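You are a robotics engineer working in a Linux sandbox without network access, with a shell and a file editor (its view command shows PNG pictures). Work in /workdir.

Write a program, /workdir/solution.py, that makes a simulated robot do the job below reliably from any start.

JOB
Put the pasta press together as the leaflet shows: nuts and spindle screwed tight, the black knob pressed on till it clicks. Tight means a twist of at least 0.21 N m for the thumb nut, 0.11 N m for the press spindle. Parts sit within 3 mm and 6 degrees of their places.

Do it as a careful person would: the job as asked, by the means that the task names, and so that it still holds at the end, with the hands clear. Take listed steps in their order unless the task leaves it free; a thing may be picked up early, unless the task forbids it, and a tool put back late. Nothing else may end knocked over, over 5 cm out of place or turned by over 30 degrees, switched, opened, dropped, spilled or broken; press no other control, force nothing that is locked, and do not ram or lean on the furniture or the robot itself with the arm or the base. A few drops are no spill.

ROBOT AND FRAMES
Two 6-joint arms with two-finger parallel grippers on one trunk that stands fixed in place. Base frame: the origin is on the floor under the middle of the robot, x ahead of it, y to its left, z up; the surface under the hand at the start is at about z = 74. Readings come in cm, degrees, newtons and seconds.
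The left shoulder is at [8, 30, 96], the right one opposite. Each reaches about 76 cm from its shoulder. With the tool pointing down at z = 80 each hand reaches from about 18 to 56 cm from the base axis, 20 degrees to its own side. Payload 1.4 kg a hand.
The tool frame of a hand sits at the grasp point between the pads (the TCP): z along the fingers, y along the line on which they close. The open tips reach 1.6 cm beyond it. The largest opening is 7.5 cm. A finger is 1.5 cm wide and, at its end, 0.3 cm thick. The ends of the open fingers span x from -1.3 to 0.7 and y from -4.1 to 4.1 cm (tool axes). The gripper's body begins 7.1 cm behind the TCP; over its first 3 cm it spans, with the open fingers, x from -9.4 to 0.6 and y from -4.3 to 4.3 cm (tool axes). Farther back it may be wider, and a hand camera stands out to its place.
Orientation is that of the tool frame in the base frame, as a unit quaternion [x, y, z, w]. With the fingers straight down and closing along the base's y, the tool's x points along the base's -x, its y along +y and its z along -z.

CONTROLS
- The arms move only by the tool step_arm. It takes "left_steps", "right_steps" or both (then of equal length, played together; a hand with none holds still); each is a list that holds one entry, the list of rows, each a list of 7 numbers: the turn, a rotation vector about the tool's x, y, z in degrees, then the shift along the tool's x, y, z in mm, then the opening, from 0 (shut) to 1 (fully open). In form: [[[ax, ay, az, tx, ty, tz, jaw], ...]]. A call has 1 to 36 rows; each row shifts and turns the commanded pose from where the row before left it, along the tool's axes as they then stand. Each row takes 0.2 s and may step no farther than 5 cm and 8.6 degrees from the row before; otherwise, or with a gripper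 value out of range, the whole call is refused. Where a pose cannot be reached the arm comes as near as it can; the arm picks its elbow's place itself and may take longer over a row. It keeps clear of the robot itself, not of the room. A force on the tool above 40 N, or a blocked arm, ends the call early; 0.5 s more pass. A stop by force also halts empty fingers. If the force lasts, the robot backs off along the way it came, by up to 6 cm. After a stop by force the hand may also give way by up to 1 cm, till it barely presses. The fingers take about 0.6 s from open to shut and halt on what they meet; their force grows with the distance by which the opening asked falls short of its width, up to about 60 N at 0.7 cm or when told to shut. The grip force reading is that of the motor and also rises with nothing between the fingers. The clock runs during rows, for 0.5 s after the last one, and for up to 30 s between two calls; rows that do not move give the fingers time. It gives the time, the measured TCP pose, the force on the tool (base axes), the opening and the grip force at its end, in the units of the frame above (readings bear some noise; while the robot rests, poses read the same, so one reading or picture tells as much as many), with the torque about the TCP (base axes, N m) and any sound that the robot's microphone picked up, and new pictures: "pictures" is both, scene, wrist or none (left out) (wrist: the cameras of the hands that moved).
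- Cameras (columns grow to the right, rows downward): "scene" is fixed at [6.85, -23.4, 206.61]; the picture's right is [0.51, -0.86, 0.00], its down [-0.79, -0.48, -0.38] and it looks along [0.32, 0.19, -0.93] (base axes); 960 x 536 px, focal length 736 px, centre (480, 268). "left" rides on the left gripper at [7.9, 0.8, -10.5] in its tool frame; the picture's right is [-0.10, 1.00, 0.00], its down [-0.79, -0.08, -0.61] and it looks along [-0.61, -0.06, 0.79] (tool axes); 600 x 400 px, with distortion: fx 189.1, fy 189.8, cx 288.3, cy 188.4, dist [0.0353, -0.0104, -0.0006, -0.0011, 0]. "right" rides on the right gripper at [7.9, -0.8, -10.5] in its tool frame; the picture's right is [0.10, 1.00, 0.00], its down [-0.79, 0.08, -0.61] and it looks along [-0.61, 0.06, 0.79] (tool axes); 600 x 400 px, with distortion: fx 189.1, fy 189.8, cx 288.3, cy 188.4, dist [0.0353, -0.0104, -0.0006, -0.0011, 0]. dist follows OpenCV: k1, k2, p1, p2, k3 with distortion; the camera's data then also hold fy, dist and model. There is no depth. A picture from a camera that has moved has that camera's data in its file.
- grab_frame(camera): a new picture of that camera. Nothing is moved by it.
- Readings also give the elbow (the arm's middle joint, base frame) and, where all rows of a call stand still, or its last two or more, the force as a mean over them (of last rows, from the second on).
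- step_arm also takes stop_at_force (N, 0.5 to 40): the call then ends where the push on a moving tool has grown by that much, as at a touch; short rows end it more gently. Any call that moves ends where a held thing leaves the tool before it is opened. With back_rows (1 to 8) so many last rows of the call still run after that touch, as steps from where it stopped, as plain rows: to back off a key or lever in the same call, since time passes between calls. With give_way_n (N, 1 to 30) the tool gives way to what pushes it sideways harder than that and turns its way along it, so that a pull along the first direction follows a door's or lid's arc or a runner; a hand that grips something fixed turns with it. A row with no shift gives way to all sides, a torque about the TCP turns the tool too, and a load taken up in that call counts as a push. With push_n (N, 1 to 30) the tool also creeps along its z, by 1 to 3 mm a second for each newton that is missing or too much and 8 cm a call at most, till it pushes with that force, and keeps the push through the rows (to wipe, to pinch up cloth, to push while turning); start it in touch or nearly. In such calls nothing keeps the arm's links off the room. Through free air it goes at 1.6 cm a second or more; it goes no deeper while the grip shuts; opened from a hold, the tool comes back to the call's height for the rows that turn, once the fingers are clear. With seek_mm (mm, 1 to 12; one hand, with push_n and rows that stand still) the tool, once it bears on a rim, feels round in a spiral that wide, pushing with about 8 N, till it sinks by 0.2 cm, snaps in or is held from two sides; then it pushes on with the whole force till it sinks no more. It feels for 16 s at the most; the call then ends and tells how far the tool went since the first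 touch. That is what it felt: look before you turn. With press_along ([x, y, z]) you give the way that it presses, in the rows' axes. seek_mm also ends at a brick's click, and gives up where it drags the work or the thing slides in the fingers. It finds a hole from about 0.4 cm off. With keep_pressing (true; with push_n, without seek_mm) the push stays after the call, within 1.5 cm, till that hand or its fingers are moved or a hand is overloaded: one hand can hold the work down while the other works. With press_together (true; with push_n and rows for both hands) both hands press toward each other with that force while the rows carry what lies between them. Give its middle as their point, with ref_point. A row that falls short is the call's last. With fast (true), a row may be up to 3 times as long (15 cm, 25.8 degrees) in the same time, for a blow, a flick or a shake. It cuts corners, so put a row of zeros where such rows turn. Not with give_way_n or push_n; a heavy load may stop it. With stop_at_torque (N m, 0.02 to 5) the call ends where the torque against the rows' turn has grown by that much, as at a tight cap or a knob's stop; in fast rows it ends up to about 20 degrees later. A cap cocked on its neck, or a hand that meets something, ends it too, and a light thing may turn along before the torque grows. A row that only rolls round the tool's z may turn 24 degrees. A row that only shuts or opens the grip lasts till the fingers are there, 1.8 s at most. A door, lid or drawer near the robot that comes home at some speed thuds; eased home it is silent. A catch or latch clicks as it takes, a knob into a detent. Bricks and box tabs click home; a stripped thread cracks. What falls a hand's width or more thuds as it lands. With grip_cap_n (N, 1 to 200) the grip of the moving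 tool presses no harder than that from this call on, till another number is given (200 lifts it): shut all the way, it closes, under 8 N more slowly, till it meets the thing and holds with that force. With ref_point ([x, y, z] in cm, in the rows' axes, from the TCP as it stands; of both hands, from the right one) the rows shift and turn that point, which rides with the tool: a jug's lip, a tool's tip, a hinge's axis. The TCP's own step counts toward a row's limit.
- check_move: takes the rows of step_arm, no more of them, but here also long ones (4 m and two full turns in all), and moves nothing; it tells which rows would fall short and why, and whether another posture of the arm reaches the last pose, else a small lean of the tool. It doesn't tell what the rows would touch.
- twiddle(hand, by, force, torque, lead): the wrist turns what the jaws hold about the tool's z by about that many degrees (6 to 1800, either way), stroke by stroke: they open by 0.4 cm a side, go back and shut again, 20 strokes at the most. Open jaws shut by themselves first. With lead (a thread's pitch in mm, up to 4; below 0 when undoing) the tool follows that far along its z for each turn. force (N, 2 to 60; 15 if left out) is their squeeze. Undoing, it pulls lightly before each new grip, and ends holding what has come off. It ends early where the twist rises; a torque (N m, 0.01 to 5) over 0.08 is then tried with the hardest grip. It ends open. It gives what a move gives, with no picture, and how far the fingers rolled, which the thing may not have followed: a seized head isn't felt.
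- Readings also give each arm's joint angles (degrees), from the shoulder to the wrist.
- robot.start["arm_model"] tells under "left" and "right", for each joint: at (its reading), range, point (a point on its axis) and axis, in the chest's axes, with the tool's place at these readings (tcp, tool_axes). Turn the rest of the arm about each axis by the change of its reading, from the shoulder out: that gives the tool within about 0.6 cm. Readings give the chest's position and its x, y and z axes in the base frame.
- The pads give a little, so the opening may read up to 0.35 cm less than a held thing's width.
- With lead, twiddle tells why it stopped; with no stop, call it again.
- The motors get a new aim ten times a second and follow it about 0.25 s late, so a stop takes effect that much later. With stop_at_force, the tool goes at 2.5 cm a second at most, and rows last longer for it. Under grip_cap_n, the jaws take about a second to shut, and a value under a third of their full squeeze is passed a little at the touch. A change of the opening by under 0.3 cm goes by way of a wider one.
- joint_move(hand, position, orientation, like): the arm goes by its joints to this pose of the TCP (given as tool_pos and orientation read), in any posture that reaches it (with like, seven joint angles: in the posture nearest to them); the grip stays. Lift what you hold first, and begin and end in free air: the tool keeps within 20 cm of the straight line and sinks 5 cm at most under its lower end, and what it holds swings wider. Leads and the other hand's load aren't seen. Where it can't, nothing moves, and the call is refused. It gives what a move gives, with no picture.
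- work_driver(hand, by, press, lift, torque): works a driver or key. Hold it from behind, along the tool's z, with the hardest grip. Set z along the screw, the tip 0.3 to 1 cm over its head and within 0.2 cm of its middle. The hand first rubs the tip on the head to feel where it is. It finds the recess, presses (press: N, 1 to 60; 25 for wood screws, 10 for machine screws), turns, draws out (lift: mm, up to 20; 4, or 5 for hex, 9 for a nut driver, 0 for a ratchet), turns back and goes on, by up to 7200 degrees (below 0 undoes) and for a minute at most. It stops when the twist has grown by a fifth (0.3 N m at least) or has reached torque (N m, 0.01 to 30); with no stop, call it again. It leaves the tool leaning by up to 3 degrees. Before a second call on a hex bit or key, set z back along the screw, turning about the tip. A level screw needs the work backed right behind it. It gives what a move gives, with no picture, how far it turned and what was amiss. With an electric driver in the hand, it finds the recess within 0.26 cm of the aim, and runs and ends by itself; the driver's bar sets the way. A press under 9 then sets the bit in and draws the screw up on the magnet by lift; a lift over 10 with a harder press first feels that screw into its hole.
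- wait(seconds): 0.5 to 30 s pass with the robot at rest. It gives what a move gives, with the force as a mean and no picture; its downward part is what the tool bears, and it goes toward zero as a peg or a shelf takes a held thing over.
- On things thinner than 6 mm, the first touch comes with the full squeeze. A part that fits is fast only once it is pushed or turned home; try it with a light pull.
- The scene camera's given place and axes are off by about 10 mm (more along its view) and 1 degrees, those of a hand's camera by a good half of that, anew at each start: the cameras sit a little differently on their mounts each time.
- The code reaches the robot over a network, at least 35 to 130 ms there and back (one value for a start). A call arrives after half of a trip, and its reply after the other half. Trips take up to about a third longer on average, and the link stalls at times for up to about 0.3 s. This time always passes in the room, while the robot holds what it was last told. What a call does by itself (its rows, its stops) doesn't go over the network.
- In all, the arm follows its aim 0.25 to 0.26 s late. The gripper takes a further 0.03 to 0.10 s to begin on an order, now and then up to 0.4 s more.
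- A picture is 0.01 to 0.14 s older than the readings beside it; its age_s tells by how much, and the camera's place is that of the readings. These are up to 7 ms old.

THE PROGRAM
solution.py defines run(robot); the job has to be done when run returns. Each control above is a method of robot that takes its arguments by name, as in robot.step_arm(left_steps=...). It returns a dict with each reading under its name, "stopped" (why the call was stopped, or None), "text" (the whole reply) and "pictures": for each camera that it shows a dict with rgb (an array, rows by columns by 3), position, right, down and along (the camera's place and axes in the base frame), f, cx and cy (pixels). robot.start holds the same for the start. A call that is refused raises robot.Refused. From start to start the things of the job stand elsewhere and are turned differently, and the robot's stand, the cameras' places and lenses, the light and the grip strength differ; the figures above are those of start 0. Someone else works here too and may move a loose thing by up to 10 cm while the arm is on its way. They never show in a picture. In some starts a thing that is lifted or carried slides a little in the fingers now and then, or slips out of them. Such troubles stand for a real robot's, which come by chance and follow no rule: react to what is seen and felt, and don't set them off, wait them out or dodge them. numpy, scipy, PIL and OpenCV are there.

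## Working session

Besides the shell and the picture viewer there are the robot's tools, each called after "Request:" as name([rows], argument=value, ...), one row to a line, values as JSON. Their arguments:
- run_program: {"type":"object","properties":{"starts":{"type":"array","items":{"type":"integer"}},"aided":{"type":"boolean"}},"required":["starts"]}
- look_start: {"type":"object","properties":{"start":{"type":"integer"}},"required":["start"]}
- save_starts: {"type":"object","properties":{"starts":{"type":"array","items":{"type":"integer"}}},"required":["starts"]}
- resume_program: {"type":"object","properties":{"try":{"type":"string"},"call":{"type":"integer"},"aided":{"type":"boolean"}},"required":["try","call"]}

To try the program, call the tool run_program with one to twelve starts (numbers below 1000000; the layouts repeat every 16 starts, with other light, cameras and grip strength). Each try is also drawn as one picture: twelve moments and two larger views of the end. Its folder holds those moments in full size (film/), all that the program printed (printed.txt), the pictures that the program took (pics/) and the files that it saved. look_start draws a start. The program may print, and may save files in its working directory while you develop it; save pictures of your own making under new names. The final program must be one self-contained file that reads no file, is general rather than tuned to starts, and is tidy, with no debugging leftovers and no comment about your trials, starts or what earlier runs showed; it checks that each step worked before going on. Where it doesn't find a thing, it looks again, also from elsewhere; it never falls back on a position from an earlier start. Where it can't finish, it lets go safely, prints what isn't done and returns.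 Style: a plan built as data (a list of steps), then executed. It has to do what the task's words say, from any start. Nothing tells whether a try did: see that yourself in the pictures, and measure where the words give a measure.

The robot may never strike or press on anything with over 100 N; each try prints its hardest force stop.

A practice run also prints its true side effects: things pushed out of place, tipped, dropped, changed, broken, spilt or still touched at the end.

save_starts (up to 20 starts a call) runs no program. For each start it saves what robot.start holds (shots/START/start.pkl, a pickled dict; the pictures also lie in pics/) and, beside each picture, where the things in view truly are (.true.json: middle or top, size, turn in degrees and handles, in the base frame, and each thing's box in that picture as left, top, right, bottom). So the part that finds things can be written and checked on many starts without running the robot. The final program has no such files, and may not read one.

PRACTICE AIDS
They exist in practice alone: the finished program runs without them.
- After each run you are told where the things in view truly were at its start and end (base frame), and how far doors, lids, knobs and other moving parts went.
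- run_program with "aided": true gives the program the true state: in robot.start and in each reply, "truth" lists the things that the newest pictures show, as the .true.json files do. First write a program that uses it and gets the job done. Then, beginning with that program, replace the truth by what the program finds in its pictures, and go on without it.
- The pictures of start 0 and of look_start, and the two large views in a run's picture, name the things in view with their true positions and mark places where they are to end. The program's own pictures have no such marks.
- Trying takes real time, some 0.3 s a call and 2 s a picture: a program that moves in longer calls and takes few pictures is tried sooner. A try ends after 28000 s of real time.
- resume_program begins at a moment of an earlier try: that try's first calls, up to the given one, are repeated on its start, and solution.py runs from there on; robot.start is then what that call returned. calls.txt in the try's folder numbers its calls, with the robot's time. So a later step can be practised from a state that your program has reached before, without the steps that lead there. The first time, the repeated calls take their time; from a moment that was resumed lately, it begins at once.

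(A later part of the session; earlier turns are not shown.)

```bash
cd /workdir; cat src/k_run.py src/i_eyes.py src/h_hands.py src/x_dev.py
```

```text
from j_tasks import *  # build:drop

# Heights are those of a part's foot above the table: where it meets its place, where it is let go, and where it rests.
Place = namedtuple("Place", "y entry stop seat")
Thread = namedtuple("Thread", "hand y seat pitch twist")
Step = namedtuple("Step", "words task part spec", defaults=[None, None])

LEFT_POST = Thread("left", POST_Y, seat=15.97, pitch=0.125, twist=0.21)
RIGHT_POST = Thread("right", -POST_Y, seat=15.97, pitch=0.125, twist=0.21)
BUSH = Thread("right", 0, seat=11.38, pitch=0.2, twist=0.11)

# The yoke rocks on the barrel, so neither nut is tightened before both are down.
PLAN = [
    Step("find the base and the parts", Survey),
    Step("lay the die in the base", LayIn, "die", Place(0, entry=6.25, stop=5.35, seat=4.97)),
    Step("stand the barrel over the die", SetDown, "barrel", Place(0, entry=6.95, stop=5.65, seat=5.7)),
    Step("put the piston in the barrel", DropIn, "piston", Place(0, entry=14.15, stop=10.8, seat=7.0)),
    Step("slide the yoke over the posts", SetDown, "yoke", Place(0, entry=POST_TOP, stop=14.15, seat=14.2)),
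    Step("set the left nut on its post", SetDown, "left nut", Place(POST_Y, entry=POST_TOP, stop=16.6, seat=16.73)),
    Step("run the left nut down", RunDown, "left nut", LEFT_POST),
    Step("set the right nut on its post", SetDown, "right nut", Place(-POST_Y, entry=POST_TOP, stop=16.6, seat=16.73)),
    Step("tighten the right nut", Tighten, "right nut", RIGHT_POST),
    Step("tighten the left nut", Tighten, "left nut", LEFT_POST),
    Step("try the right nut again", Tighten, "right nut", RIGHT_POST),
    Step("set the spindle in the yoke", SetDown, "spindle", Place(0, entry=16.35, stop=12.5, seat=12.58)),
    Step("tighten the spindle", Tighten, "spindle", BUSH),
    Step("put the wheel on the spindle", KeyOn, "wheel", Place(0, entry=22.4, stop=18.9, seat=19.0)),
    Step("press the knob on", PressOn, "knob", Place(0, entry=22.4, stop=21.3, seat=21.4)),
    Step("take the hands away", StandClear),
]
THINGS = ["base", "leaflet", "yoke", "wheel", "die", "piston", "barrel", "spindle", "stand", "knob", "left nut", "right nut"]
ATTEMPTS = 6


def accomplish(task, words):
    for _ in range(ATTEMPTS):
        try:
            task.do()
            return True
        except Trouble as trouble:
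            print(f"Trouble in the step '{words}': {trouble}.")
            note("TROUBLE", trouble)  # dev
    return False


def run(robot):
    eyes = Eyes(Hands(robot, World(THINGS)))
    for index, step in enumerate(PLAN):
        task = step.task(eyes, step)
        if not accomplish(task, step.words):
            for retreat in (task.abandon, StandClear(eyes, step).do):
                with suppress(Trouble):
                    retreat()
            print("Not done: " + "; ".join(later.words for later in PLAN[index:]) + ".")
            return
    print("The pasta press is put together.")
from h_hands import *  # build:drop

# Places for the left hand, mirrored for the right one: position, heading and lean.
LOOKOUTS = [((32, 23, 96), -12, 0), ((44, 17, 95.5), -15, 18), ((44, 28, 95), 5, 15)]
FURTHER_LOOKOUTS = [((57, 26, 97), -30, 15), ((50, 38, 96), 10, 10), ((35, 36, 96), 10, -5), ((34, 15, 98), -35, -5)]
REST = ((36, 30, 96), 0, 15)


def station(hand, position, heading, lean):
    x, y, z = position
    return tool_pose((x, -SIDE[hand] * y - 3, z), -SIDE[hand] * heading, lean)


class Eyes:
    """Finds the things with the hands' cameras and keeps track of them."""

    def __init__(self, hands):
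        self.hands, self.world = hands, hands.world

    def survey(self, shift):
        """Find the base, the leaflet and the parts, from high above them all."""
        world, hands = self.world, self.hands
        views = list(hands.views.values())
        for lookout in LOOKOUTS:
            for hand in SIDE:
                hands.follow(hand, [inverse(hand, shifted(station(hand, *lookout), shift))])
                hands.jaw[hand] = max(hands.jaw[hand] - 3.5, NEARLY_SHUT)
            views += hands.snap(*SIDE)
        found = find_base(world, views[:2] + views[4:6]) or find_base(world, views)
        hands.take(hands.reply)
        if not found:
            raise Trouble("the base of the press is not in sight")
        self.refit(views)
        for score, pose in scan(world, views[2:6], "leaflet's foot", turned(np.eye(4), 60, 3), 2.0)[:1]:
            world.things["leaflet"].known = score > 0.4
            world.things["leaflet"].put(pose, 0, 0)
        self.find_missing(views)

    def refit(self, views):
        for view in views:
            self.world.recall(view)
            self.world.fit(view)
        self.hands.take(self.hands.reply)

    def missing(self):
        return [thing for thing in self.world.loose() if not thing.known]

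    def find_missing(self, views):
        things = self.world.things
        for thing in self.missing():
            upright = frame(p=STAND_FLOOR * UP * (thing.kind == "spindle"))
            if find_thing(self.world, views, thing, turned(upright, TURN_PERIOD.get(thing.kind, 0), 8)) and thing.kind == "spindle":
                things["stand"].known = True
                things["stand"].put(frame(p=thing.pose[:3, 3] * [1, 1, 0]), (0, 0, 10), (0.2, 0.2, 0))
            note("  find", thing.kind, thing.known, thing.pose[:3, 3], getattr(thing, "debug", ""))  # dev
        left, right = things["left nut"], things["right nut"]
        if right.known and not left.mounted and (not left.known or left.pose[1, 3] < right.pose[1, 3]):
            things.update({"left nut": right, "right nut": left})
        self.refit(views)

    def search(self):
        """Go over the table for the parts whose places are not known, from more and more sides."""
        views = []
        for lookouts in (LOOKOUTS, FURTHER_LOOKOUTS):
            if not self.missing():
                return
            for hand in SIDE:
                self.park(hand)
                self.hands.jaw[hand] = NEARLY_SHUT
            for lookout in lookouts:
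                for hand in SIDE:
                    with suppress(Trouble):
                        self.hands.travel(hand, shifted(self.world.trunk.pose @ station(hand, *lookout), self.world.random.uniform(-1, 1, 3)))
                views += self.look(*SIDE)
            self.find_missing(views)

    def look(self, *hands, tries=1):
        """Take new pictures and learn from them."""
        for thing in self.world.known():
            if thing.parent is not None:
                thing.loosen_in_hand(1.2, 0.06)
            elif thing.kind in WEIGHT:
                thing.loosen((0, 0, 0.5), np.array([1, 1, 0]) * (0.02 if thing.mounted else 0.04))
        views = self.hands.snap(*hands)
        for view in views:
            self.world.fit(view, tries=tries)
            if any(find_slid(self.world, view, thing) for thing in self.world.held(view.arm.hand)):
                tries = 5
        dev_look(self, views)  # dev
        return views

    def check_around(self, hand, thing):
        """See that a part and its neighbours still are where they were."""
        view, = self.look(hand)
        for other in self.world.loose():
            if other.known and np.linalg.norm(other.pose[:3, 3] - thing.pose[:3, 3]) < 25:
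                share = agreement(other, view.support)
                other.known = share > 0.45 if other is thing else share > 0.25 or not view.in_sight(other)
                if not other.known:
                    raise Trouble(f"the {other.kind} is not seen where it was")

    def observe(self, hand, middle, kind, work):
        """Place a hand to watch, from the side, what the other one does at a point in the given poses."""
        corners = box(*zip(SKIN[kind].min(0) - 1, SKIN[kind].max(0) + 1), ROOM).corners
        targets = np.vstack([middle + corners, [(0, 0, 6), (-5, -8, 1), (-5, 8, 1)]])
        eyes = [(middle + turn("z", a) @ [-r, 0, up], abs(np.sin(np.radians(a - heading_of(work[0])))) - r / 15)
                for a in SIDE[hand] * np.arange(0, 91, 15) for r, up in ((17, 7), (21, 8), (25, 9), (29, 9), (34, 9))]
        self.hands.jaw[hand] = NEARLY_SHUT
        space = Space(self.world, self.world.arms[hand], 0, other_poses=work + [self.world.arms[OTHER[hand]].tool.pose])
        self.hands.travel(hand, viewpoint(self.world, space, self.hands.views[hand].picture, targets, eyes))

    def inspect(self, point):
        """Place the nearer hand to look steeply down on a point, and the other one out of its way."""
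        arm = min(self.world.arms.values(), key=lambda arm: np.linalg.norm(arm.root() - point))
        eyes = [(point + turn("z", arm.bearing(point) + aside) @ turn("y", -slant) @ (distance * UP), -slant / 20)
                for aside in (0, -20, 20) for slant in (22, 28, 35) for distance in (13, 16)]
        self.park(OTHER[arm.hand])
        self.hands.jaw[arm.hand] = NEARLY_SHUT
        picture = self.hands.views[arm.hand].picture
        self.hands.travel(arm.hand, viewpoint(self.world, Space(self.world, arm, 0), picture, point + square(1, 1), eyes))

    def park(self, hand):
        rest = self.world.trunk.pose @ station(hand, *REST)
        if np.linalg.norm(rest[:3, 3] - self.world.arms[hand].tool.pose[:3, 3]) > 2:
            self.hands.travel(hand, rest)
from g_plan import *  # build:drop
import re
from contextlib import suppress
from itertools import islice

FULL_OPENING, NEARLY_SHUT = 7.5, 0.2
MOST_ROWS = 36
STIFFNESS = np.array([80.0, 80.0, 80.0, 10.0, 10.0, 10.0])
FRICTION = np.array([0.22, 0.65, 0.33, 0.3, 0.28, 0.27])
QUIVER = FRICTION * [2.2, 1.6, -2.2, -2.4, 2.4, 2.4]
RUN_UP = np.array([0.3, 0.4, 0.4, 0.6, 0.6, 0.6])


class Hands:
    """Moves the soft arms to true poses, and feeds every reading and picture to the world."""

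    def __init__(self, robot, world):
        self.robot, self.world, self.views, self.gripped, self.heard = robot, world, {}, {}, ""
        self.drag = {hand: [0.08] for hand in SIDE}
        self.take(robot.start)
        self.jaw = {hand: arm.opening for hand, arm in world.arms.items()}
        self.command = {hand: arm.read for hand, arm in world.arms.items()}
        for hand, arm in world.arms.items():
            arm.camera.local = inv(arm.read) @ Picture(robot.start["pictures"][hand]).given
            self.views[hand] = View(arm, robot.start["pictures"][hand])

    def take(self, reply):
        self.reply = reply
        for hand, arm in self.world.arms.items():
            read = frame(Rotation.from_quat(reply[hand + "_orientation"]).as_matrix(), reply[hand + "_tool_pos"])
            arm.follow(read, np.delete(reply[hand + "_joint angles"], 2), reply[hand + "_opening"])
        return reply

    def rows(self, hand, aim):
        """The rows that take the commanded pose to an aim, rounded as the robot rounds them."""
        step = untwist(inv(self.command[hand]) @ aim)
        count = 1 + int(max(np.linalg.norm(step[3:]) / 4.5, np.degrees(np.linalg.norm(step[:3])) / 8.0))
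        for left in range(count, 0, -1):
            step = untwist(inv(self.command[hand]) @ aim) / left
            degrees, mm = np.degrees(step[:3]).round(2), (10 * step[3:]).round(1)
            self.command[hand] = self.command[hand] @ twist(np.r_[np.radians(degrees), mm / 10])
            yield [*degrees.tolist(), *mm.tolist(), float(np.clip(self.jaw[hand] / FULL_OPENING, 0, 1))]

    def play(self, hand, aims, **options):
        """Command one pose after the other. Returns why the arm stopped early, if it did."""
        rows = (row for aim in aims for row in self.rows(hand, aim))
        while batch := list(islice(rows, MOST_ROWS)):
            if stopped := self.send({hand: batch}, **options):
                return stopped
        return None

    def send(self, rows, **options):
        """One call of the robot, with rows for one hand or both. Returns why it ended early, if it did."""
        try:
            reply = self.take(self.robot.step_arm(**{hand + "_steps": [rows[hand]] for hand in rows}, **options))
        except self.robot.Refused as refusal:
            self.command.update({hand: self.world.arms[hand].read for hand in rows})
            raise Trouble(f"a move was refused: {refusal}") from refusal
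        self.heard += " ".join(re.findall("heard: .*", reply["text"]))
        stopped = reply["stopped"] or ("a pose was out of reach" if "out of reach" in reply["text"] else None)
        if stopped:
            self.command.update({hand: self.world.arms[hand].read for hand in rows})
        for hand, arm in self.world.arms.items():
            for thing in self.world.held(hand):
                if arm.opening < 0.4 * self.gripped[hand]:
                    thing.put(thing.pose, 0, 0)
                    thing.known = False
                    raise Trouble(f"the {thing.kind} slipped out of the fingers")
        return stopped

    def hold(self, hand, thing):
        arm = self.world.arms[hand]
        thing.put(thing.pose, 2.0, 0.15, arm.tool)
        self.gripped[hand] = arm.opening

    def set_jaw(self, hand, opening, **options):
        self.jaw[hand] = opening
        self.play(hand, [self.command[hand]] * 2, **options)

    def snap(self, *hands):
        self.send({hand: list(self.rows(hand, self.command[hand])) for hand in hands}, pictures="wrist")
        self.views.update({hand: View(self.world.arms[hand], self.reply["pictures"][hand]) for hand in hands})
        return [self.views[hand] for hand in hands]

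    def aim(self, hand, joints, push=0.0):
        """The command under which the arm rests at these joint angles, bears its load and pushes down with it."""
        tool, points, axes = forward(hand, joints)
        middle, lift = PINCH, -push
        for thing in self.world.held(hand):
            middle, lift = apply(thing.local, MARK[thing.kind] * UP / 2), WEIGHT[thing.kind] - push
        torque = (np.cross((apply(tool, middle) - points) / 100, lift * UP) * axes).sum(1)
        return forward(hand, joints + np.degrees(torque / STIFFNESS))[0]

    def follow(self, hand, waypoints, pace=3.0, push=0.0, quiver=0.0, **options):
        """Run through joint waypoints at about `pace` cm a row. Friction is met by leading each joint, or by a quiver."""
        corners = np.array([self.world.arms[hand].joints_now()] + list(waypoints))
        fine = np.vstack([corners[:1]] + [np.linspace(a, b, 2 + int(np.abs(b - a).max() / 3))[1:] for a, b in zip(corners, corners[1:])])
        poses = [forward(hand, q)[0] for q in fine]
        steps = np.array([untwist(inv(a) @ b) for a, b in zip(poses, poses[1:])])
        cost = np.maximum(np.linalg.norm(steps[:, 3:], axis=1) / pace, np.degrees(np.linalg.norm(steps[:, :3], axis=1)) / min(6.0, 8 * pace))
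        clock = np.r_[0, np.cumsum(cost + 1e-9)]
        times = np.linspace(0, clock[-1], 2 + int(clock[-1]))
        path = np.column_stack([np.interp(times, clock, column) for column in fine.T])
        drags = [np.zeros(6)]
        for change in np.diff(path, axis=0):
            drags.append(np.clip(drags[-1] + change / 0.15, -1, 1))
        led = path[1:] + FRICTION * drags[1:] * (1 - 0.6 * quiver)
        if quiver:
            led = [q + quiver * (-1) ** k * QUIVER for k, q in enumerate([*led, led[-1], led[-1]])] + [led[-1]]
        return self.play(hand, [self.aim(hand, q, push) for q in led], **options)

    def reach(self, hand, pose):
        joints = self.world.arms[hand].joints_for(pose)
        if joint_margin(joints) < -8:
            raise Trouble(f"the {hand} hand does not reach")
        return joints

    def glide(self, hand, *poses, pace=1.0, **options):
        """Move in straight lines through true poses."""
        waypoints = []
        for a, b in zip((self.world.arms[hand].tool.pose,) + poses, poses):
            step = untwist(inv(a) @ b)
            count = 1 + int(np.linalg.norm(step * [10, 10, 10, 1, 1, 1]))
            waypoints += [self.reach(hand, a @ twist(step * (k + 1) / count)) for k in range(count)]
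        return self.follow(hand, waypoints, pace, **options)

    def sink_to(self, hand, pose):
        """Come down slowly to a pose in free air, each joint from the side that it keeps when the tool sinks on."""
        goal, near, far = (self.reach(hand, shifted(pose, up * UP)) for up in (0, 0.6, 1.1))
        if not self.follow(hand, [far + np.where(far > goal + 0.02, RUN_UP, -RUN_UP), near, goal], pace=0.18):
            miss = untwist(inv(forward(hand, goal)[0]) @ self.world.arms[hand].read)
            note("    settle miss", forward(hand, goal)[0][:3, :3] @ miss[3:] * 10, np.degrees(miss[:3]))  # dev
            size = np.linalg.norm(miss[3:])
            self.command[hand] = self.command[hand] @ twist(miss * size / (size + 0.15))

    def travel(self, hand, goal):
        """Go to a pose by a clear way."""
        arm = self.world.arms[hand]
        space = Space(self.world, arm, max(arm.opening, self.jaw[hand]))
        for waypoints, pace in space.route(goal):
            if waypoints and (stopped := self.follow(hand, waypoints, pace)):
                raise Trouble(f"the {hand} hand was stopped on its way: {stopped}")
import pickle, time
np.set_printoptions(precision=2, suppress=True, linewidth=220)
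CALLS = open('calls.pkl', 'wb')
KEEP = False
LOG = open('log.txt', 'w')
def note(*a):
    print(*[round(float(x), 2) if isinstance(x, float) else x for x in a], file=LOG, flush=True)
def overlay(w, v, name, k=2, extra=()):
    b, l = w.scene(v.arm); pic = v.picture
    o = Outline(pic, v.arm.camera.pose, b, range(len(l))); off, q = o.match(pic, np.full(len(o.body), 1.0))
    im = cv2.resize(np.clip(pic.rgb, 0, 255).astype(np.uint8)[..., ::-1], None, fx=k, fy=k, interpolation=cv2.INTER_CUBIC).copy()
    for i, p in enumerate(o.pixel):
        c = (0, 255, 0) if (q[i] > 0.1 and abs(off[i]) < 1) else (255, 255, 0) if q[i] > 0.1 else (255, 0, 255)
        cv2.circle(im, tuple(int(x) for x in ((p + .5) * k - .5) * 16), 8, c, -1, cv2.LINE_AA, 4)
    cv2.imwrite(name + '.jpg', im[::-1, ::-1], [cv2.IMWRITE_JPEG_QUALITY, 92])
TRUE = {'die': 'pasta die', 'barrel': 'press barrel', 'piston': 'press piston', 'yoke': 'press yoke', 'wheel': 'hand wheel', 'nut': 'thumb nut', 'spindle': 'press spindle', 'knob': 'spindle knob'}
class Spy:
    def __init__(self, robot, n=0):
        self.r, self.n, self.start, self.Refused = robot, n, robot.start, robot.Refused
    def __getattr__(self, name):
        def call(**kw):
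            self.n += 1
            r = getattr(self.r, name)(**kw)
            pickle.dump((self.n, kw, {k: v for k, v in r.items() if k != 'pictures'}), CALLS); CALLS.flush()
            extra = [l for l in r['text'].split('\n') if not l.startswith(('time_s', 'left_', 'right_', 'chest', 'left joints', 'right joints', 'stops so far'))]
            opts = {k: v for k, v in kw.items() if not k.endswith('_steps') and k not in ('pictures', 'press_along')}
            if (extra and 'pictures' not in kw) or r['stopped'] or 'heard' in r['text']:
                h = 'left' if 'left_steps' in kw else 'right'
                note(f'  #{self.n}', opts, '|'.join(extra)[:400], 'F', r[h + '_contact_force'], 'M', r[h + '_ft_torque'], 'op', r[h + '_opening'])
            return r
        return call
def dev_look(job, views):
    n = job.hands.robot.n; th = job.world.things.get(getattr(job, 'part', None))
    for v in views: overlay(job.world, v, f'o{n:04d}{v.arm.hand[0]}')
    if KEEP: dev_pack(None);pickle.dump((job.world,{v.arm.hand:job.hands.reply['pictures'][v.arm.hand] for v in views},job.hands.reply.get('truth')),open(f'v{n:04d}.pkl','wb'))
    if th is None: return
    P = th.pose
    T = [(np.r_[np.subtract(t['centre'][:2], (50, -5 * round(job.world.trunk.pose[1, 3] / 5 + 50 * job.world.trunk.pose[1, 0] / 5))), t['foot_top_z'][0] - 74], t['tilt'], t['yaw']) for t in job.hands.reply.get('truth', []) if t['name'] == TRUE[th.kind]]
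    t = min(T, key=lambda t: np.linalg.norm(t[0] - P[:3, 3])) if T else ()
    note(f'  #{n} look', th.kind, P[:3, 3], np.degrees(P[:2, 2]).round(1), round(azimuth(P[:3, 0])) if th.kind in TURN_PERIOD else '', *['%d/%d' % v.support.get(th, (0, 0)) for v in views], 'base', *['%d/%d' % v.support[job.world.things['base']] for v in views], 'true', *t)
def save(job, name):
    r, v = job.hands.robot, job.hands.views
    job.hands.robot = None; job.hands.views = None
    pickle.dump((r.n, dev_pack(job)), open(name + '.pkl', 'wb')); job.hands.robot = r; job.hands.views = v
    note('SAVED', name, 'call', r.n, 't', job.hands.reply['time_s'])
def dev_pack(job):
    import sys, types
    m = sys.modules.setdefault(Eyes.__module__, types.ModuleType(Eyes.__module__))
    for k, c in list(globals().items()):
        if isinstance(c, type): setattr(m, k, c)
    return job
def load(robot, path):
    dev_pack(None)
    n, job = pickle.load(open('/workdir/runs/' + path + '.pkl', 'rb'))
    job.hands.robot = Spy(robot, n); job.hands.take(robot.start); job.hands.views = {}; job.hands.snap(*SIDE)
    return job
def dev_key(task, by):
    tw = task.twist_felt()
    note('  play', by, tw, heading_of(task.arm.tool.pose), [(t['name'], t['yaw']) for t in task.hands.reply.get('truth', []) if t['name'] in ('hand wheel', 'press spindle')])
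def dev_run(eyes, first=0, last=99):
    for index, step in list(enumerate(PLAN))[first:last]:
        task = step.task(eyes, step); note('==', index, step.words)
        eyes.part = step.part
        ok = accomplish(task, step.words)
        save(eyes, f's{index + 1}' if ok else 'failed')
        if not ok:
            for retreat in (task.abandon, StandClear(eyes, step).do):
                with suppress(Trouble):
                    retreat()
            print('FAILED', step.words); return
    print('done')
```

```bash
cd /workdir; cat src/c_models.py src/f_find.py src/g_plan.py
```

```text
from b_shapes import *  # build:drop

POST_Y, POST_TOP, SEAT_FLOOR, SEAT_RIM, STAND_FLOOR = 5.2, 17.65, 4.95, 5.65, 0.8
SHAPES = {
    "base": [Hull([(x * (5.39 - cut), y * (8.9 - cut), z) for x in (-1, 1) for y in (-1, 1)
                   for cut, z in ((0.09, 0), (0, 0.09), (0, 1.21), (0.09, 1.3))], GREEN),
             box((-3.39, 3.39), (-6.77, 6.77), (3.82, SEAT_FLOOR), GREEN),
             Lathe([(3.2, SEAT_FLOOR), (3.2, SEAT_RIM), (2.4, SEAT_RIM), (2.4, SEAT_FLOOR)], GREEN)]
            + [solid for y in (-POST_Y, POST_Y) for solid in
               (rod(1.0, 1.3, 3.82, GREEN, (0, y)), rod(0.39, SEAT_FLOOR, POST_TOP, POST, (0, y)))],
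    "die": [Lathe([(0, 0), (2.15, 0), (2.3, 0.15), (2.3, 1.82), (2.15, 1.97), (0, 1.97)], BRASS)],
    "barrel": [Lathe([(2.35, 0), (2.79, 0), (2.79, 8.45), (2.35, 8.45), (2.35, 0)], [STEEL, STEEL, RIM, BORE])],
    "piston": [Lathe([(0, 0), (2.28, 0), (2.28, 1.5), (1.1, 1.5), (1.1, 4.17), (0, 4.17)], WHITE)],
    "yoke": [box((-1.8, 1.8), (-6.9, 6.9), (0, 1.8), RED),
             Lathe([(1.5, 1.8), (1.5, 2.15), (0.86, 2.15), (0, 2.15)], [BRASS, BRASS, HOLLOW])]
            + [Lathe([(0.45, 1.805), (0, 1.805)], HOLLOW, (0, y)) for y in (-POST_Y, POST_Y)],
    "nut": [Lathe([(0, 0), (0.9, 0), (0.9, 0.34), (1.48, 0.34), (1.48, 1.6), (0.42, 1.6), (0, 1.6)], [BRASS] * 5 + [HOLLOW])],
    "spindle": [Lathe([(0, 0), (0.62, 0), (0.77, 0.15), (0.77, 5.0), (1.4, 5.0), (1.4, 7.55), (0.76, 7.55), (0.76, 9.7),
                       (0.4, 9.9), (0.4, 10.95), (0, 10.95)], STEEL)],
    "stand": [box((-2.98, 2.98), (-2.98, 2.98), (0, 3.55), BLOCK)],
    "wheel": [Lathe([(3.85, 0), (4.53, 0), (4.68, 0.15), (4.68, 0.78), (4.53, 0.93), (3.85, 0.93), (3.7, 0.78),
                     (3.7, 0.15), (3.85, 0)], RED),
              Lathe([(0, 0), (1.39, 0), (1.39, 2.29), (0.7, 2.29), (0, 2.29)], [RED, RED, RED, HOLLOW])]
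             + [box((-3.8, 3.8), (-0.33, 0.33), (0.15, 0.78), RED, a) for a in (0, 60, 120)],
    "knob": [Lathe([(0, 0), (1.09, 0), (1.09, 1.62), (0.69, 2.07), (0, 2.07)], BLACK)],
    "leaflet": [Hull([(x, y, z) for x, z in ((0, 0), (9.2, 26.5), (18.4, 0)) for y in (-21, 21)], PAPER)],
    "leaflet's foot": [Hull([(0.35 * z + x, y, z) for x in (0, 0.2) for y in (-21, 21) for z in (0, 7)], WHITE)],
}
PAINT = {"base": GREEN, "die": BRASS, "barrel": STEEL, "piston": WHITE, "yoke": RED, "nut": BRASS,
         "spindle": STEEL, "stand": BLOCK, "wheel": RED, "knob": BLACK, "leaflet's foot": WHITE}
WEIGHT = {"die": 2.1, "barrel": 3.7, "piston": 0.4, "yoke": 2.3, "nut": 0.7, "spindle": 2.0, "wheel": 1.2, "knob": 0.1}
TURN_PERIOD = {"base": 180, "yoke": 180, "stand": 90, "wheel": 60}

PINCH = np.array([-0.3, 0.0, 0.9])
# A finger in three levels, tip first: tool z, x of its two edges, thickness.
FINGER_LEVELS = [(1.32, 0.32, -0.85, 0.27), (-1.45, 0.32, -3.25, 0.76), (-4.27, 0.32, -6.3, 1.92)]


def finger(side):
    rings = [[(x, side * y, z) for x in (near, far) for y in (0, thick)] for z, near, far, thick in FINGER_LEVELS]
    return [Hull(rings[0] + rings[1], BLACK), Hull(rings[1] + rings[2], BLACK),
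            Hull([(x, side * y, z) for z, xs in ((-4.27, (0.5, -6.5)), (-6.2, (0.8, -9.2)), (-7.6, (0.8, -9.4)))
                  for x in xs for y in (-0.1, 2.3)], HIDDEN)]


JAW_LEVELS = [(1.6, 0.7, -1.3, 0.35), (-0.8, 0.7, -2.9, 0.75), (-2.7, 0.7, -5.0, 1.55), (-3.9, 0.7, -6.4, 1.7),
              (-5.2, 0.7, -9.4, 2.55), (-7.6, 0.7, -9.4, 2.6)]
FINGERS = {side: finger(side) for side in (-1, 1)}
PALM = [box((-9.6, 0.8), (-4.4, 4.4), (-10.1, -6.0), HIDDEN), box((-13.0, -0.9), (-3.9, 3.9), (-21.0, -10.1), HIDDEN)]
BOOM = [Hull([(x, y, z) for x, z in ((-1, -12.2), (-1, -10.8), (9, -9.7), (11, -12), (9, -14)) for y in (-2.3, 2.3)], HIDDEN)]
MARK = {"base": (0, 0, 3.5), "die": (0, 0, 1), "barrel": (0, 0, 8.4), "piston": (0, 0, 1.5), "yoke": (0, 3.2, 1), "nut": (0, 0, 0.8),
        "spindle": (0, 0, 7), "stand": (0, 0, 2), "wheel": (0, 0, 0.8), "knob": (0, 0, 1), "leaflet's foot": (1, 0, 3)}
from e_world import *  # build:drop

TILE = 8.0
LEAST_SCORE = {"barrel": 0.3, "spindle": 0.21}


def free_pixels(world, view):
    """Which pixels show neither the hand nor a thing that is known already."""
    picture, tool = view.picture, view.camera @ inv(view.arm.camera.local)
    bodies = [(thing.solids, thing.pose) for thing in world.known()] + [(PALM, tool)]
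    bodies += [(FINGERS[side], tool @ frame(p=(0, side * view.reading[2] / 2, 0))) for side in (-1, 1)]
    grid = np.stack(np.meshgrid(*(np.arange(1.5, n, 4) for n in picture.size)), -1)
    rays = picture.rays(grid.reshape(-1, 2)) @ view.camera[:3, :3].T
    free = (cast(bodies, view.camera[:3, 3], rays)[2] < 0).reshape(grid.shape[:2])
    return np.pad(cv2.resize(free.astype(np.float32), picture.size.tolist())[2:-2, 2:-2], 2)


def square(half, step):
    line = np.arange(-half, half + step / 2, step)
    return np.stack(np.meshgrid(line, line, 0.0), -1).reshape(-1, 3)


def evidence(view, free, kind, pose, shifts, width):
    """For a pose under each shift: how well the picture shows the outline, and what share of it is in sight."""
    picture, paint = view.picture, PAINT[kind]
    outline = Outline(picture, view.camera, [(SHAPES[kind], pose)], [0])
    if paint in SCORED:
        outline.keep(outline.inner == paint)
    if len(outline.body) < 12 or not picture.shows(outline.pixel, 7).all():
        return np.zeros((2, len(shifts)))
    outline.keep(slice(None, None, 1 + len(outline.body) // 90))
    pixels = picture.project(np.float32(outline.seen) + np.float32(shifts @ view.camera[:3, :3])[:, None])
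    out = np.float32(width * outline.normal)
    if paint in SCORED:
        score = sample(picture.score[paint], pixels - out) - sample(picture.score[paint], pixels + out)
    else:
        jump, ripple = (np.abs(sample(picture.rgb, pixels + d) - sample(picture.rgb, pixels - d)) @ np.ones(3, np.float32)
                        for d in (out, out[:, ::-1] * np.float32([1, -1])))
        score = (jump - ripple) / (jump + 25.0)
    wood = np.maximum(0.3 + 0.7 * sample(picture.score[ROOM], pixels + 2 * out), outline.outer != ROOM)
    sight = sample(free, pixels - out)
    return np.array([(np.maximum(score, 0) * wood * sight).mean(1), sight.mean(1)])


def apart(found):
    """The best of each cluster among (score, pose), best first."""
    best = []
    for score, pose in sorted(found, key=lambda entry: -entry[0])[:200]:
        if all(np.linalg.norm(pose[:3, 3] - other[:3, 3]) > 2.0 for _, other in best):
            best.append((score, pose))
    return best


def sweep(world, view, free, kind, rests, width):
    """Slide a thing's outline over the table, in each of its resting poses, as one view sees it."""
    picture, to_camera = view.picture, inv(view.camera)
    hint = picture.score[PAINT[kind]] if PAINT[kind] in SCORED else cv2.dilate(1 - picture.score[ROOM], np.ones((11, 11)))
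    hint = cv2.blur(hint * free, (7, 7))
    tiles = apply(world.trunk.pose, [(x, y, 0) for x in np.arange(20, 78, TILE) for y in np.arange(-52, 53, TILE)])
    for tile in tiles * [1, 1, 0]:
        grid = square(0.55 * TILE, 1.3 * width * max(apply(to_camera, tile)[2], 15.0) / picture.focal[0])
        for rest in rests:
            marks = apply(to_camera, tile + grid + apply(rest, MARK[kind]))
            pixels = picture.project(marks)
            likely = grid[(marks[:, 2] > 5) & (np.linalg.norm(marks, axis=1) < 55) & picture.shows(pixels, 6)
                          & (sample(hint, pixels[None])[0] > 0.25)]
            if len(likely):
                middle = likely.mean(0)
                score, sight = evidence(view, free, kind, shifted(rest, tile + middle), likely - middle, width)
                score /= np.maximum(sight, 0.75)
                yield score.max(), shifted(rest, tile + likely[score.argmax()])


def scan(world, views, kind, rests, width=1.6):
    """Likely poses of a thing on the table, scored by all the views together, best first."""
    masks = [free_pixels(world, view) for view in views]
    found, shifts = [], square(0.45, 0.15)
    for view, free in zip(views, masks):
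        for _, pose in apart(sweep(world, view, free, kind, rests, width))[:3]:
            score, sight = sum(evidence(*pair, kind, pose, shifts, width) for pair in zip(views, masks))
            score /= sight + 0.5
            found.append((score.max(), shifted(pose, shifts[score.argmax()])))
    return apart(found)


def turned(rest, period, step):
    return [frame(turn("z", yaw)) @ rest for yaw in np.arange(-period / 2, period / 2, step)] or [rest]


def find_base(world, views):
    """Tie each arm to the press's base. Returns whether both have seen it."""
    base = world.things["base"]
    for hand in ("right", "left"):
        arm, found, base.known = world.arms[hand], [], False
        for view in views:
            if view.arm is arm and not arm.tied:
                world.recall(view)
                found += [(score, view, inv(view.camera) @ pose)
                          for score, pose in scan(world, [view], "base", turned(np.eye(4), 180, 10), 4.0)[:1]]
        base.known = True
        for _, view, seen in sorted(found, key=lambda entry: -entry[0]):
            world.recall(view)
            if not world.arms[OTHER[hand]].tied:
                world.trunk.put(inv(view.camera @ seen) @ world.trunk.pose, (0.2, 0.2, 10), (8, 8, 0.5))
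            arm.tied = world.fit(view, world.guess(view, base, seen), tries=3, need=base)
            if arm.tied:
                break
    return all(arm.tied for arm in world.arms.values())


def find_thing(world, views, thing, rests):
    """Look for a thing on the table, and take the first place that the views bear out."""
    thing.known = False
    found = scan(world, views, thing.kind, rests)
    for score, pose in found[:3]:
        thing.known = score > LEAST_SCORE.get(thing.kind, 0.33)
        thing.put(pose, (0, 0, 5), (0.4, 0.4, 0))
        for view in sorted(views, key=lambda v: np.linalg.norm(v.camera[:3, 3] - pose[:3, 3])) if thing.known else ():
            world.recall(view)
            if world.fit(view, need=thing):
                thing.debug = (round(float(score), 2), [round(float(s), 2) for s, p in found if p is not pose][:2], view.support[thing])  # dev
                return True
        thing.known = False
    return False


def find_among(world, views, thing, poses):
    """Take the pose, among some, that the views bear out best, if they bear out any."""

    def merit(pose):
        thing.put(pose, 2.5, 0.2)
        return agreement(thing, *(world.settle(view, np.zeros(len(world.cov)), ())[2] for view in views))

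    thing.known = True
    note("  among", [(round(pose[2, 3], 1), round(merit(pose), 2)) for pose in poses])  # dev
    thing.put(max(poses, key=merit), 2.5, 0.2)
    for view in views:
        world.fit(view)
    thing.known = agreement(thing, *(view.support for view in views)) > 0.5


def find_slid(world, view, thing):
    """Whether a hand's own view fits its load much better elsewhere between the pads. If so, that is taken."""
    share, cov = agreement(thing, view.support), world.cov.copy()
    if share > 0.8 or not view.in_sight(thing):
        return False
    thing.loosen_in_hand(6.0, 0.4)
    if world.fit(view, tries=3, need=thing, least=max(share + 0.18, 0.5)):
        note("  SLID", round(float(share), 2), round(float(agreement(thing, view.support)), 2))  # dev
        return True
    world.cov = cov
    return False
from f_find import *  # build:drop
from functools import cache
from scipy.spatial.distance import cdist

JOINT_LEVER = np.array([0.9, 0.9, 0.7, 0.45, 0.3, 0.2])
ESCAPES = [UP] + [turn("z", yaw) @ [0.85, 0.0, 0.5] for yaw in range(0, 360, 45)]
LIMB_RADIUS = 4.0
BALL = unit(np.array([(x, y, z) for x in (-1, 0, 1) for y in (-1, 0, 1) for z in (-1, 0, 1)], float))


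class Trouble(Exception):
    """A step did not work out."""


def skin(solids, step=0.8):
    """Points spread over the edges and round faces of some solids."""
    points = []
    for solid in solids:
        if isinstance(solid, Hull):
            points += [solid.corners] + [along(*solid.corners[line], step)[0] for line in solid.lines]
            continue
        for a, b, _ in solid.faces():
            for r, z in np.linspace(a, b, 2 + int(np.linalg.norm(b - a) / step)):
                angle = np.linspace(0, 2 * np.pi, 6 + int(5 * r / step), endpoint=False)
                points.append(solid.at + np.c_[r * np.cos(angle), r * np.sin(angle), z + 0 * angle])
    return np.unique(np.vstack(points).round(3), axis=0)


SKIN = {kind: skin(solids) for kind, solids in SHAPES.items()}


def hand_solids(opening):
    return PALM + BOOM + [Hull([(x, side * (opening / 2 + y), z) for z, near, far, thick in JAW_LEVELS[k:k + 2]
                                for x in (near, far) for y in (0, thick)], HIDDEN)
                          for k in range(len(JAW_LEVELS) - 1) for side in (-1, 1)]


def joint_margin(q):
    """Degrees left to the nearest joint limit; a nearly straight elbow counts as one."""
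    return -np.inf if q is None else min((q - JOINT_RANGE[:, 0]).min(), (JOINT_RANGE[:, 1] - q).min(), q[2] - 26.0)


def pinch_pose(point, heading, lean):
    return tool_pose(point, heading, lean) @ frame(p=-PINCH)


class Space:
    """The room that one hand has, with what it holds, among the things and the other hand."""

    def __init__(self, world, arm, opening, without=(), other_poses=None):
        other = world.arms[OTHER[arm.hand]]
        things = [thing for thing in world.known() if thing not in without]
        self.arm, self.solids = arm, hand_solids(opening)
        self.load = [(thing.kind, thing.local) for thing in things if thing.parent is arm.tool]
        self.corners = np.vstack([solid.corners for solid in self.solids] + [apply(local, SKIN[kind]) for kind, local in self.load])
        self.points = np.vstack([np.zeros((0, 3))] + [apply(thing.pose, SKIN[thing.kind]) for thing in things
                                                      if thing.parent is not arm.tool])
        self.walls = [(thing.solids[0], inv(thing.pose)) for thing in things if thing.kind == "leaflet"]
        poses, cloud = [other.tool.pose] if other_poses is None else other_poses, skin(hand_solids(7.5), 2.0)
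        self.rival = np.vstack([np.zeros((0, 3))] + [apply(pose, cloud) for pose in poses]
                               + [point + LIMB_RADIUS * BALL for pose in poses for point in other.limbs(pose)])

    def clearance(self, pose, enough=3.0):
        """The narrowest gap, in cm, with the tool at this pose."""
        corners = apply(pose, self.corners)
        gap = min([enough, corners[:, 2].min() + 0.8] + [wall.distance(apply(T, corners)).min() for wall, T in self.walls])
        if len(self.rival):
            gap = min(gap, cdist(self.arm.limbs(pose), self.rival).min() - LIMB_RADIUS - 2.0)
        for cloud, berth in ((self.points, 0.0), (self.rival, 2.0)):
            for solids, local in [(self.solids, np.eye(4))] + [(SHAPES[kind], local) for kind, local in self.load]:
                points = apply(inv(pose @ local), cloud)
                reach = (points * points).sum(1)
                for solid in solids:
                    near = reach - 2 * points @ solid.centre < (solid.radius + max(gap, 0) + berth) ** 2 - solid.centre @ solid.centre
                    if near.any():
                        gap = min(gap, solid.distance(points[near]).min() - berth)
        return gap

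    def escape(self, pose):
        """Poses that lead from a tight place upward into the open, always towards more room."""
        way = [pose]
        while len(way) < 9 and self.clearance(way[-1]) < 2.3:
            steps = [shifted(way[-1], step) for step in ESCAPES]
            steps = [step for step in steps if joint_margin(self.arm.joints_for(step)) > 1]
            room = [self.clearance(step) + 0.3 * (step[2, 3] - way[-1][2, 3]) for step in steps]
            if max(room, default=-np.inf) < self.clearance(way[-1]):
                break
            way.append(steps[np.argmax(room)])
        return way

    def route(self, goal):
        """Stretches of joint waypoints to a pose, each with its pace: out of the present place, across and in."""
        arm = self.arm
        out, into = self.escape(arm.tool.pose), self.escape(goal)
        tight = [(pose[:3, 3], self.clearance(pose)) for pose in (out[-1], into[-1])]

        def clear(way, berth):
            for a, b in zip(way, way[1:]):
                line = np.linspace(a, b, 2 + int(np.abs(b - a) @ JOINT_LEVER / (berth + 0.5)))[1:]
                for q in line[np.argsort(np.arange(1, len(line) + 1) * 0.618 % 1)]:
                    pose = arm.pose_at(q)
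                    need = min([berth] + [gap - 0.3 + 0.08 * berth * np.linalg.norm(pose[:3, 3] - p) for p, gap in tight])
                    if self.clearance(pose, need) < need:
                        return False
            return True

        def legs(pose):
            home, back, front = unit(np.array([arm.root() - pose[:3, 3], pose[:3, 0], -arm.parent.pose[:3, 0]]) * [1, 1, 0])
            for up in (0, 3, 6, 10, 14, 19):
                for aside in (0, 4 * home, 9 * home, 15 * home, 4 * back, 9 * back, 8 * front):
                    way = [arm.joints_for(shifted(pose, part * (up * UP + aside))) for part in (0, 0.25, 0.5, 0.75, 1)]
                    if way[0] is not None and min(map(joint_margin, way)) >= min(1, joint_margin(way[0])):
                        yield way

        exits, entries = list(legs(out[-1])) or [[arm.joints]], list(legs(into[-1]))
        pairs = sorted(((i, j) for i in range(len(exits)) for j in range(len(entries))), key=lambda pair: np.linalg.norm(
            np.diff(exits[pair[0]] + entries[pair[1]][::-1], axis=0) * JOINT_LEVER, axis=1).sum())
        for berth in (2.5, 1.4, 0.7):
            open_exit, open_entry = (cache(lambda k, ways=ways: clear(ways[k], berth)) for ways in (exits, entries))
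            for i, j in pairs:
                if open_exit(i) and open_entry(j) and clear([exits[i][-1], entries[j][-1]], berth):
                    return [([arm.joints_for(pose) for pose in out[1:]], 0.8), (exits[i] + entries[j][::-1], berth + 0.3),
                            ([arm.joints_for(pose) for pose in into[-2::-1]], 0.8)]
        raise Trouble(f"the {arm.hand} hand has no clear way")


def viewpoint(world, space, picture, targets, eyes, hiding=()):
    """The tool pose that best shows the target points, among eyes given as (place, merit)."""
    arm, options = space.arm, []
    bodies = [(thing.solids, thing.pose) for thing in world.known()] + list(hiding)
    for eye, merit in eyes:
        distance = np.linalg.norm(targets - eye, axis=1)
        unhidden = cast(bodies, eye, unit(targets - eye))[0] > distance - 4.0
        for heading in arm.bearing(eye) + np.arange(-90, 91, 15):
            for lean in range(-15, 76, 15):
                pose = tool_pose(eye, heading, lean) @ frame(p=-arm.camera.local[:3, 3])
                seen = apply(inv(pose @ arm.camera.local), targets)
                shown = unhidden & (seen[:, 2] > 0) & picture.shows(picture.project(seen), 25)
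                if shown.mean() > 0.4 and joint_margin(arm.joints_for(pose)) > 8 and arm.off_the_trunk(pose):
                    shown &= np.isinf(cast([(space.solids, pose)], eye, unit(targets - eye))[0])
                    options.append((merit + 2 * shown.mean() + unit(seen)[:, 2].mean(), pose))
    for _, pose in sorted(options, key=lambda option: -option[0]):
        if space.clearance(pose) >= 2.5:
            return pose
    raise Trouble(f"the {arm.hand} hand has no place to look from")
```

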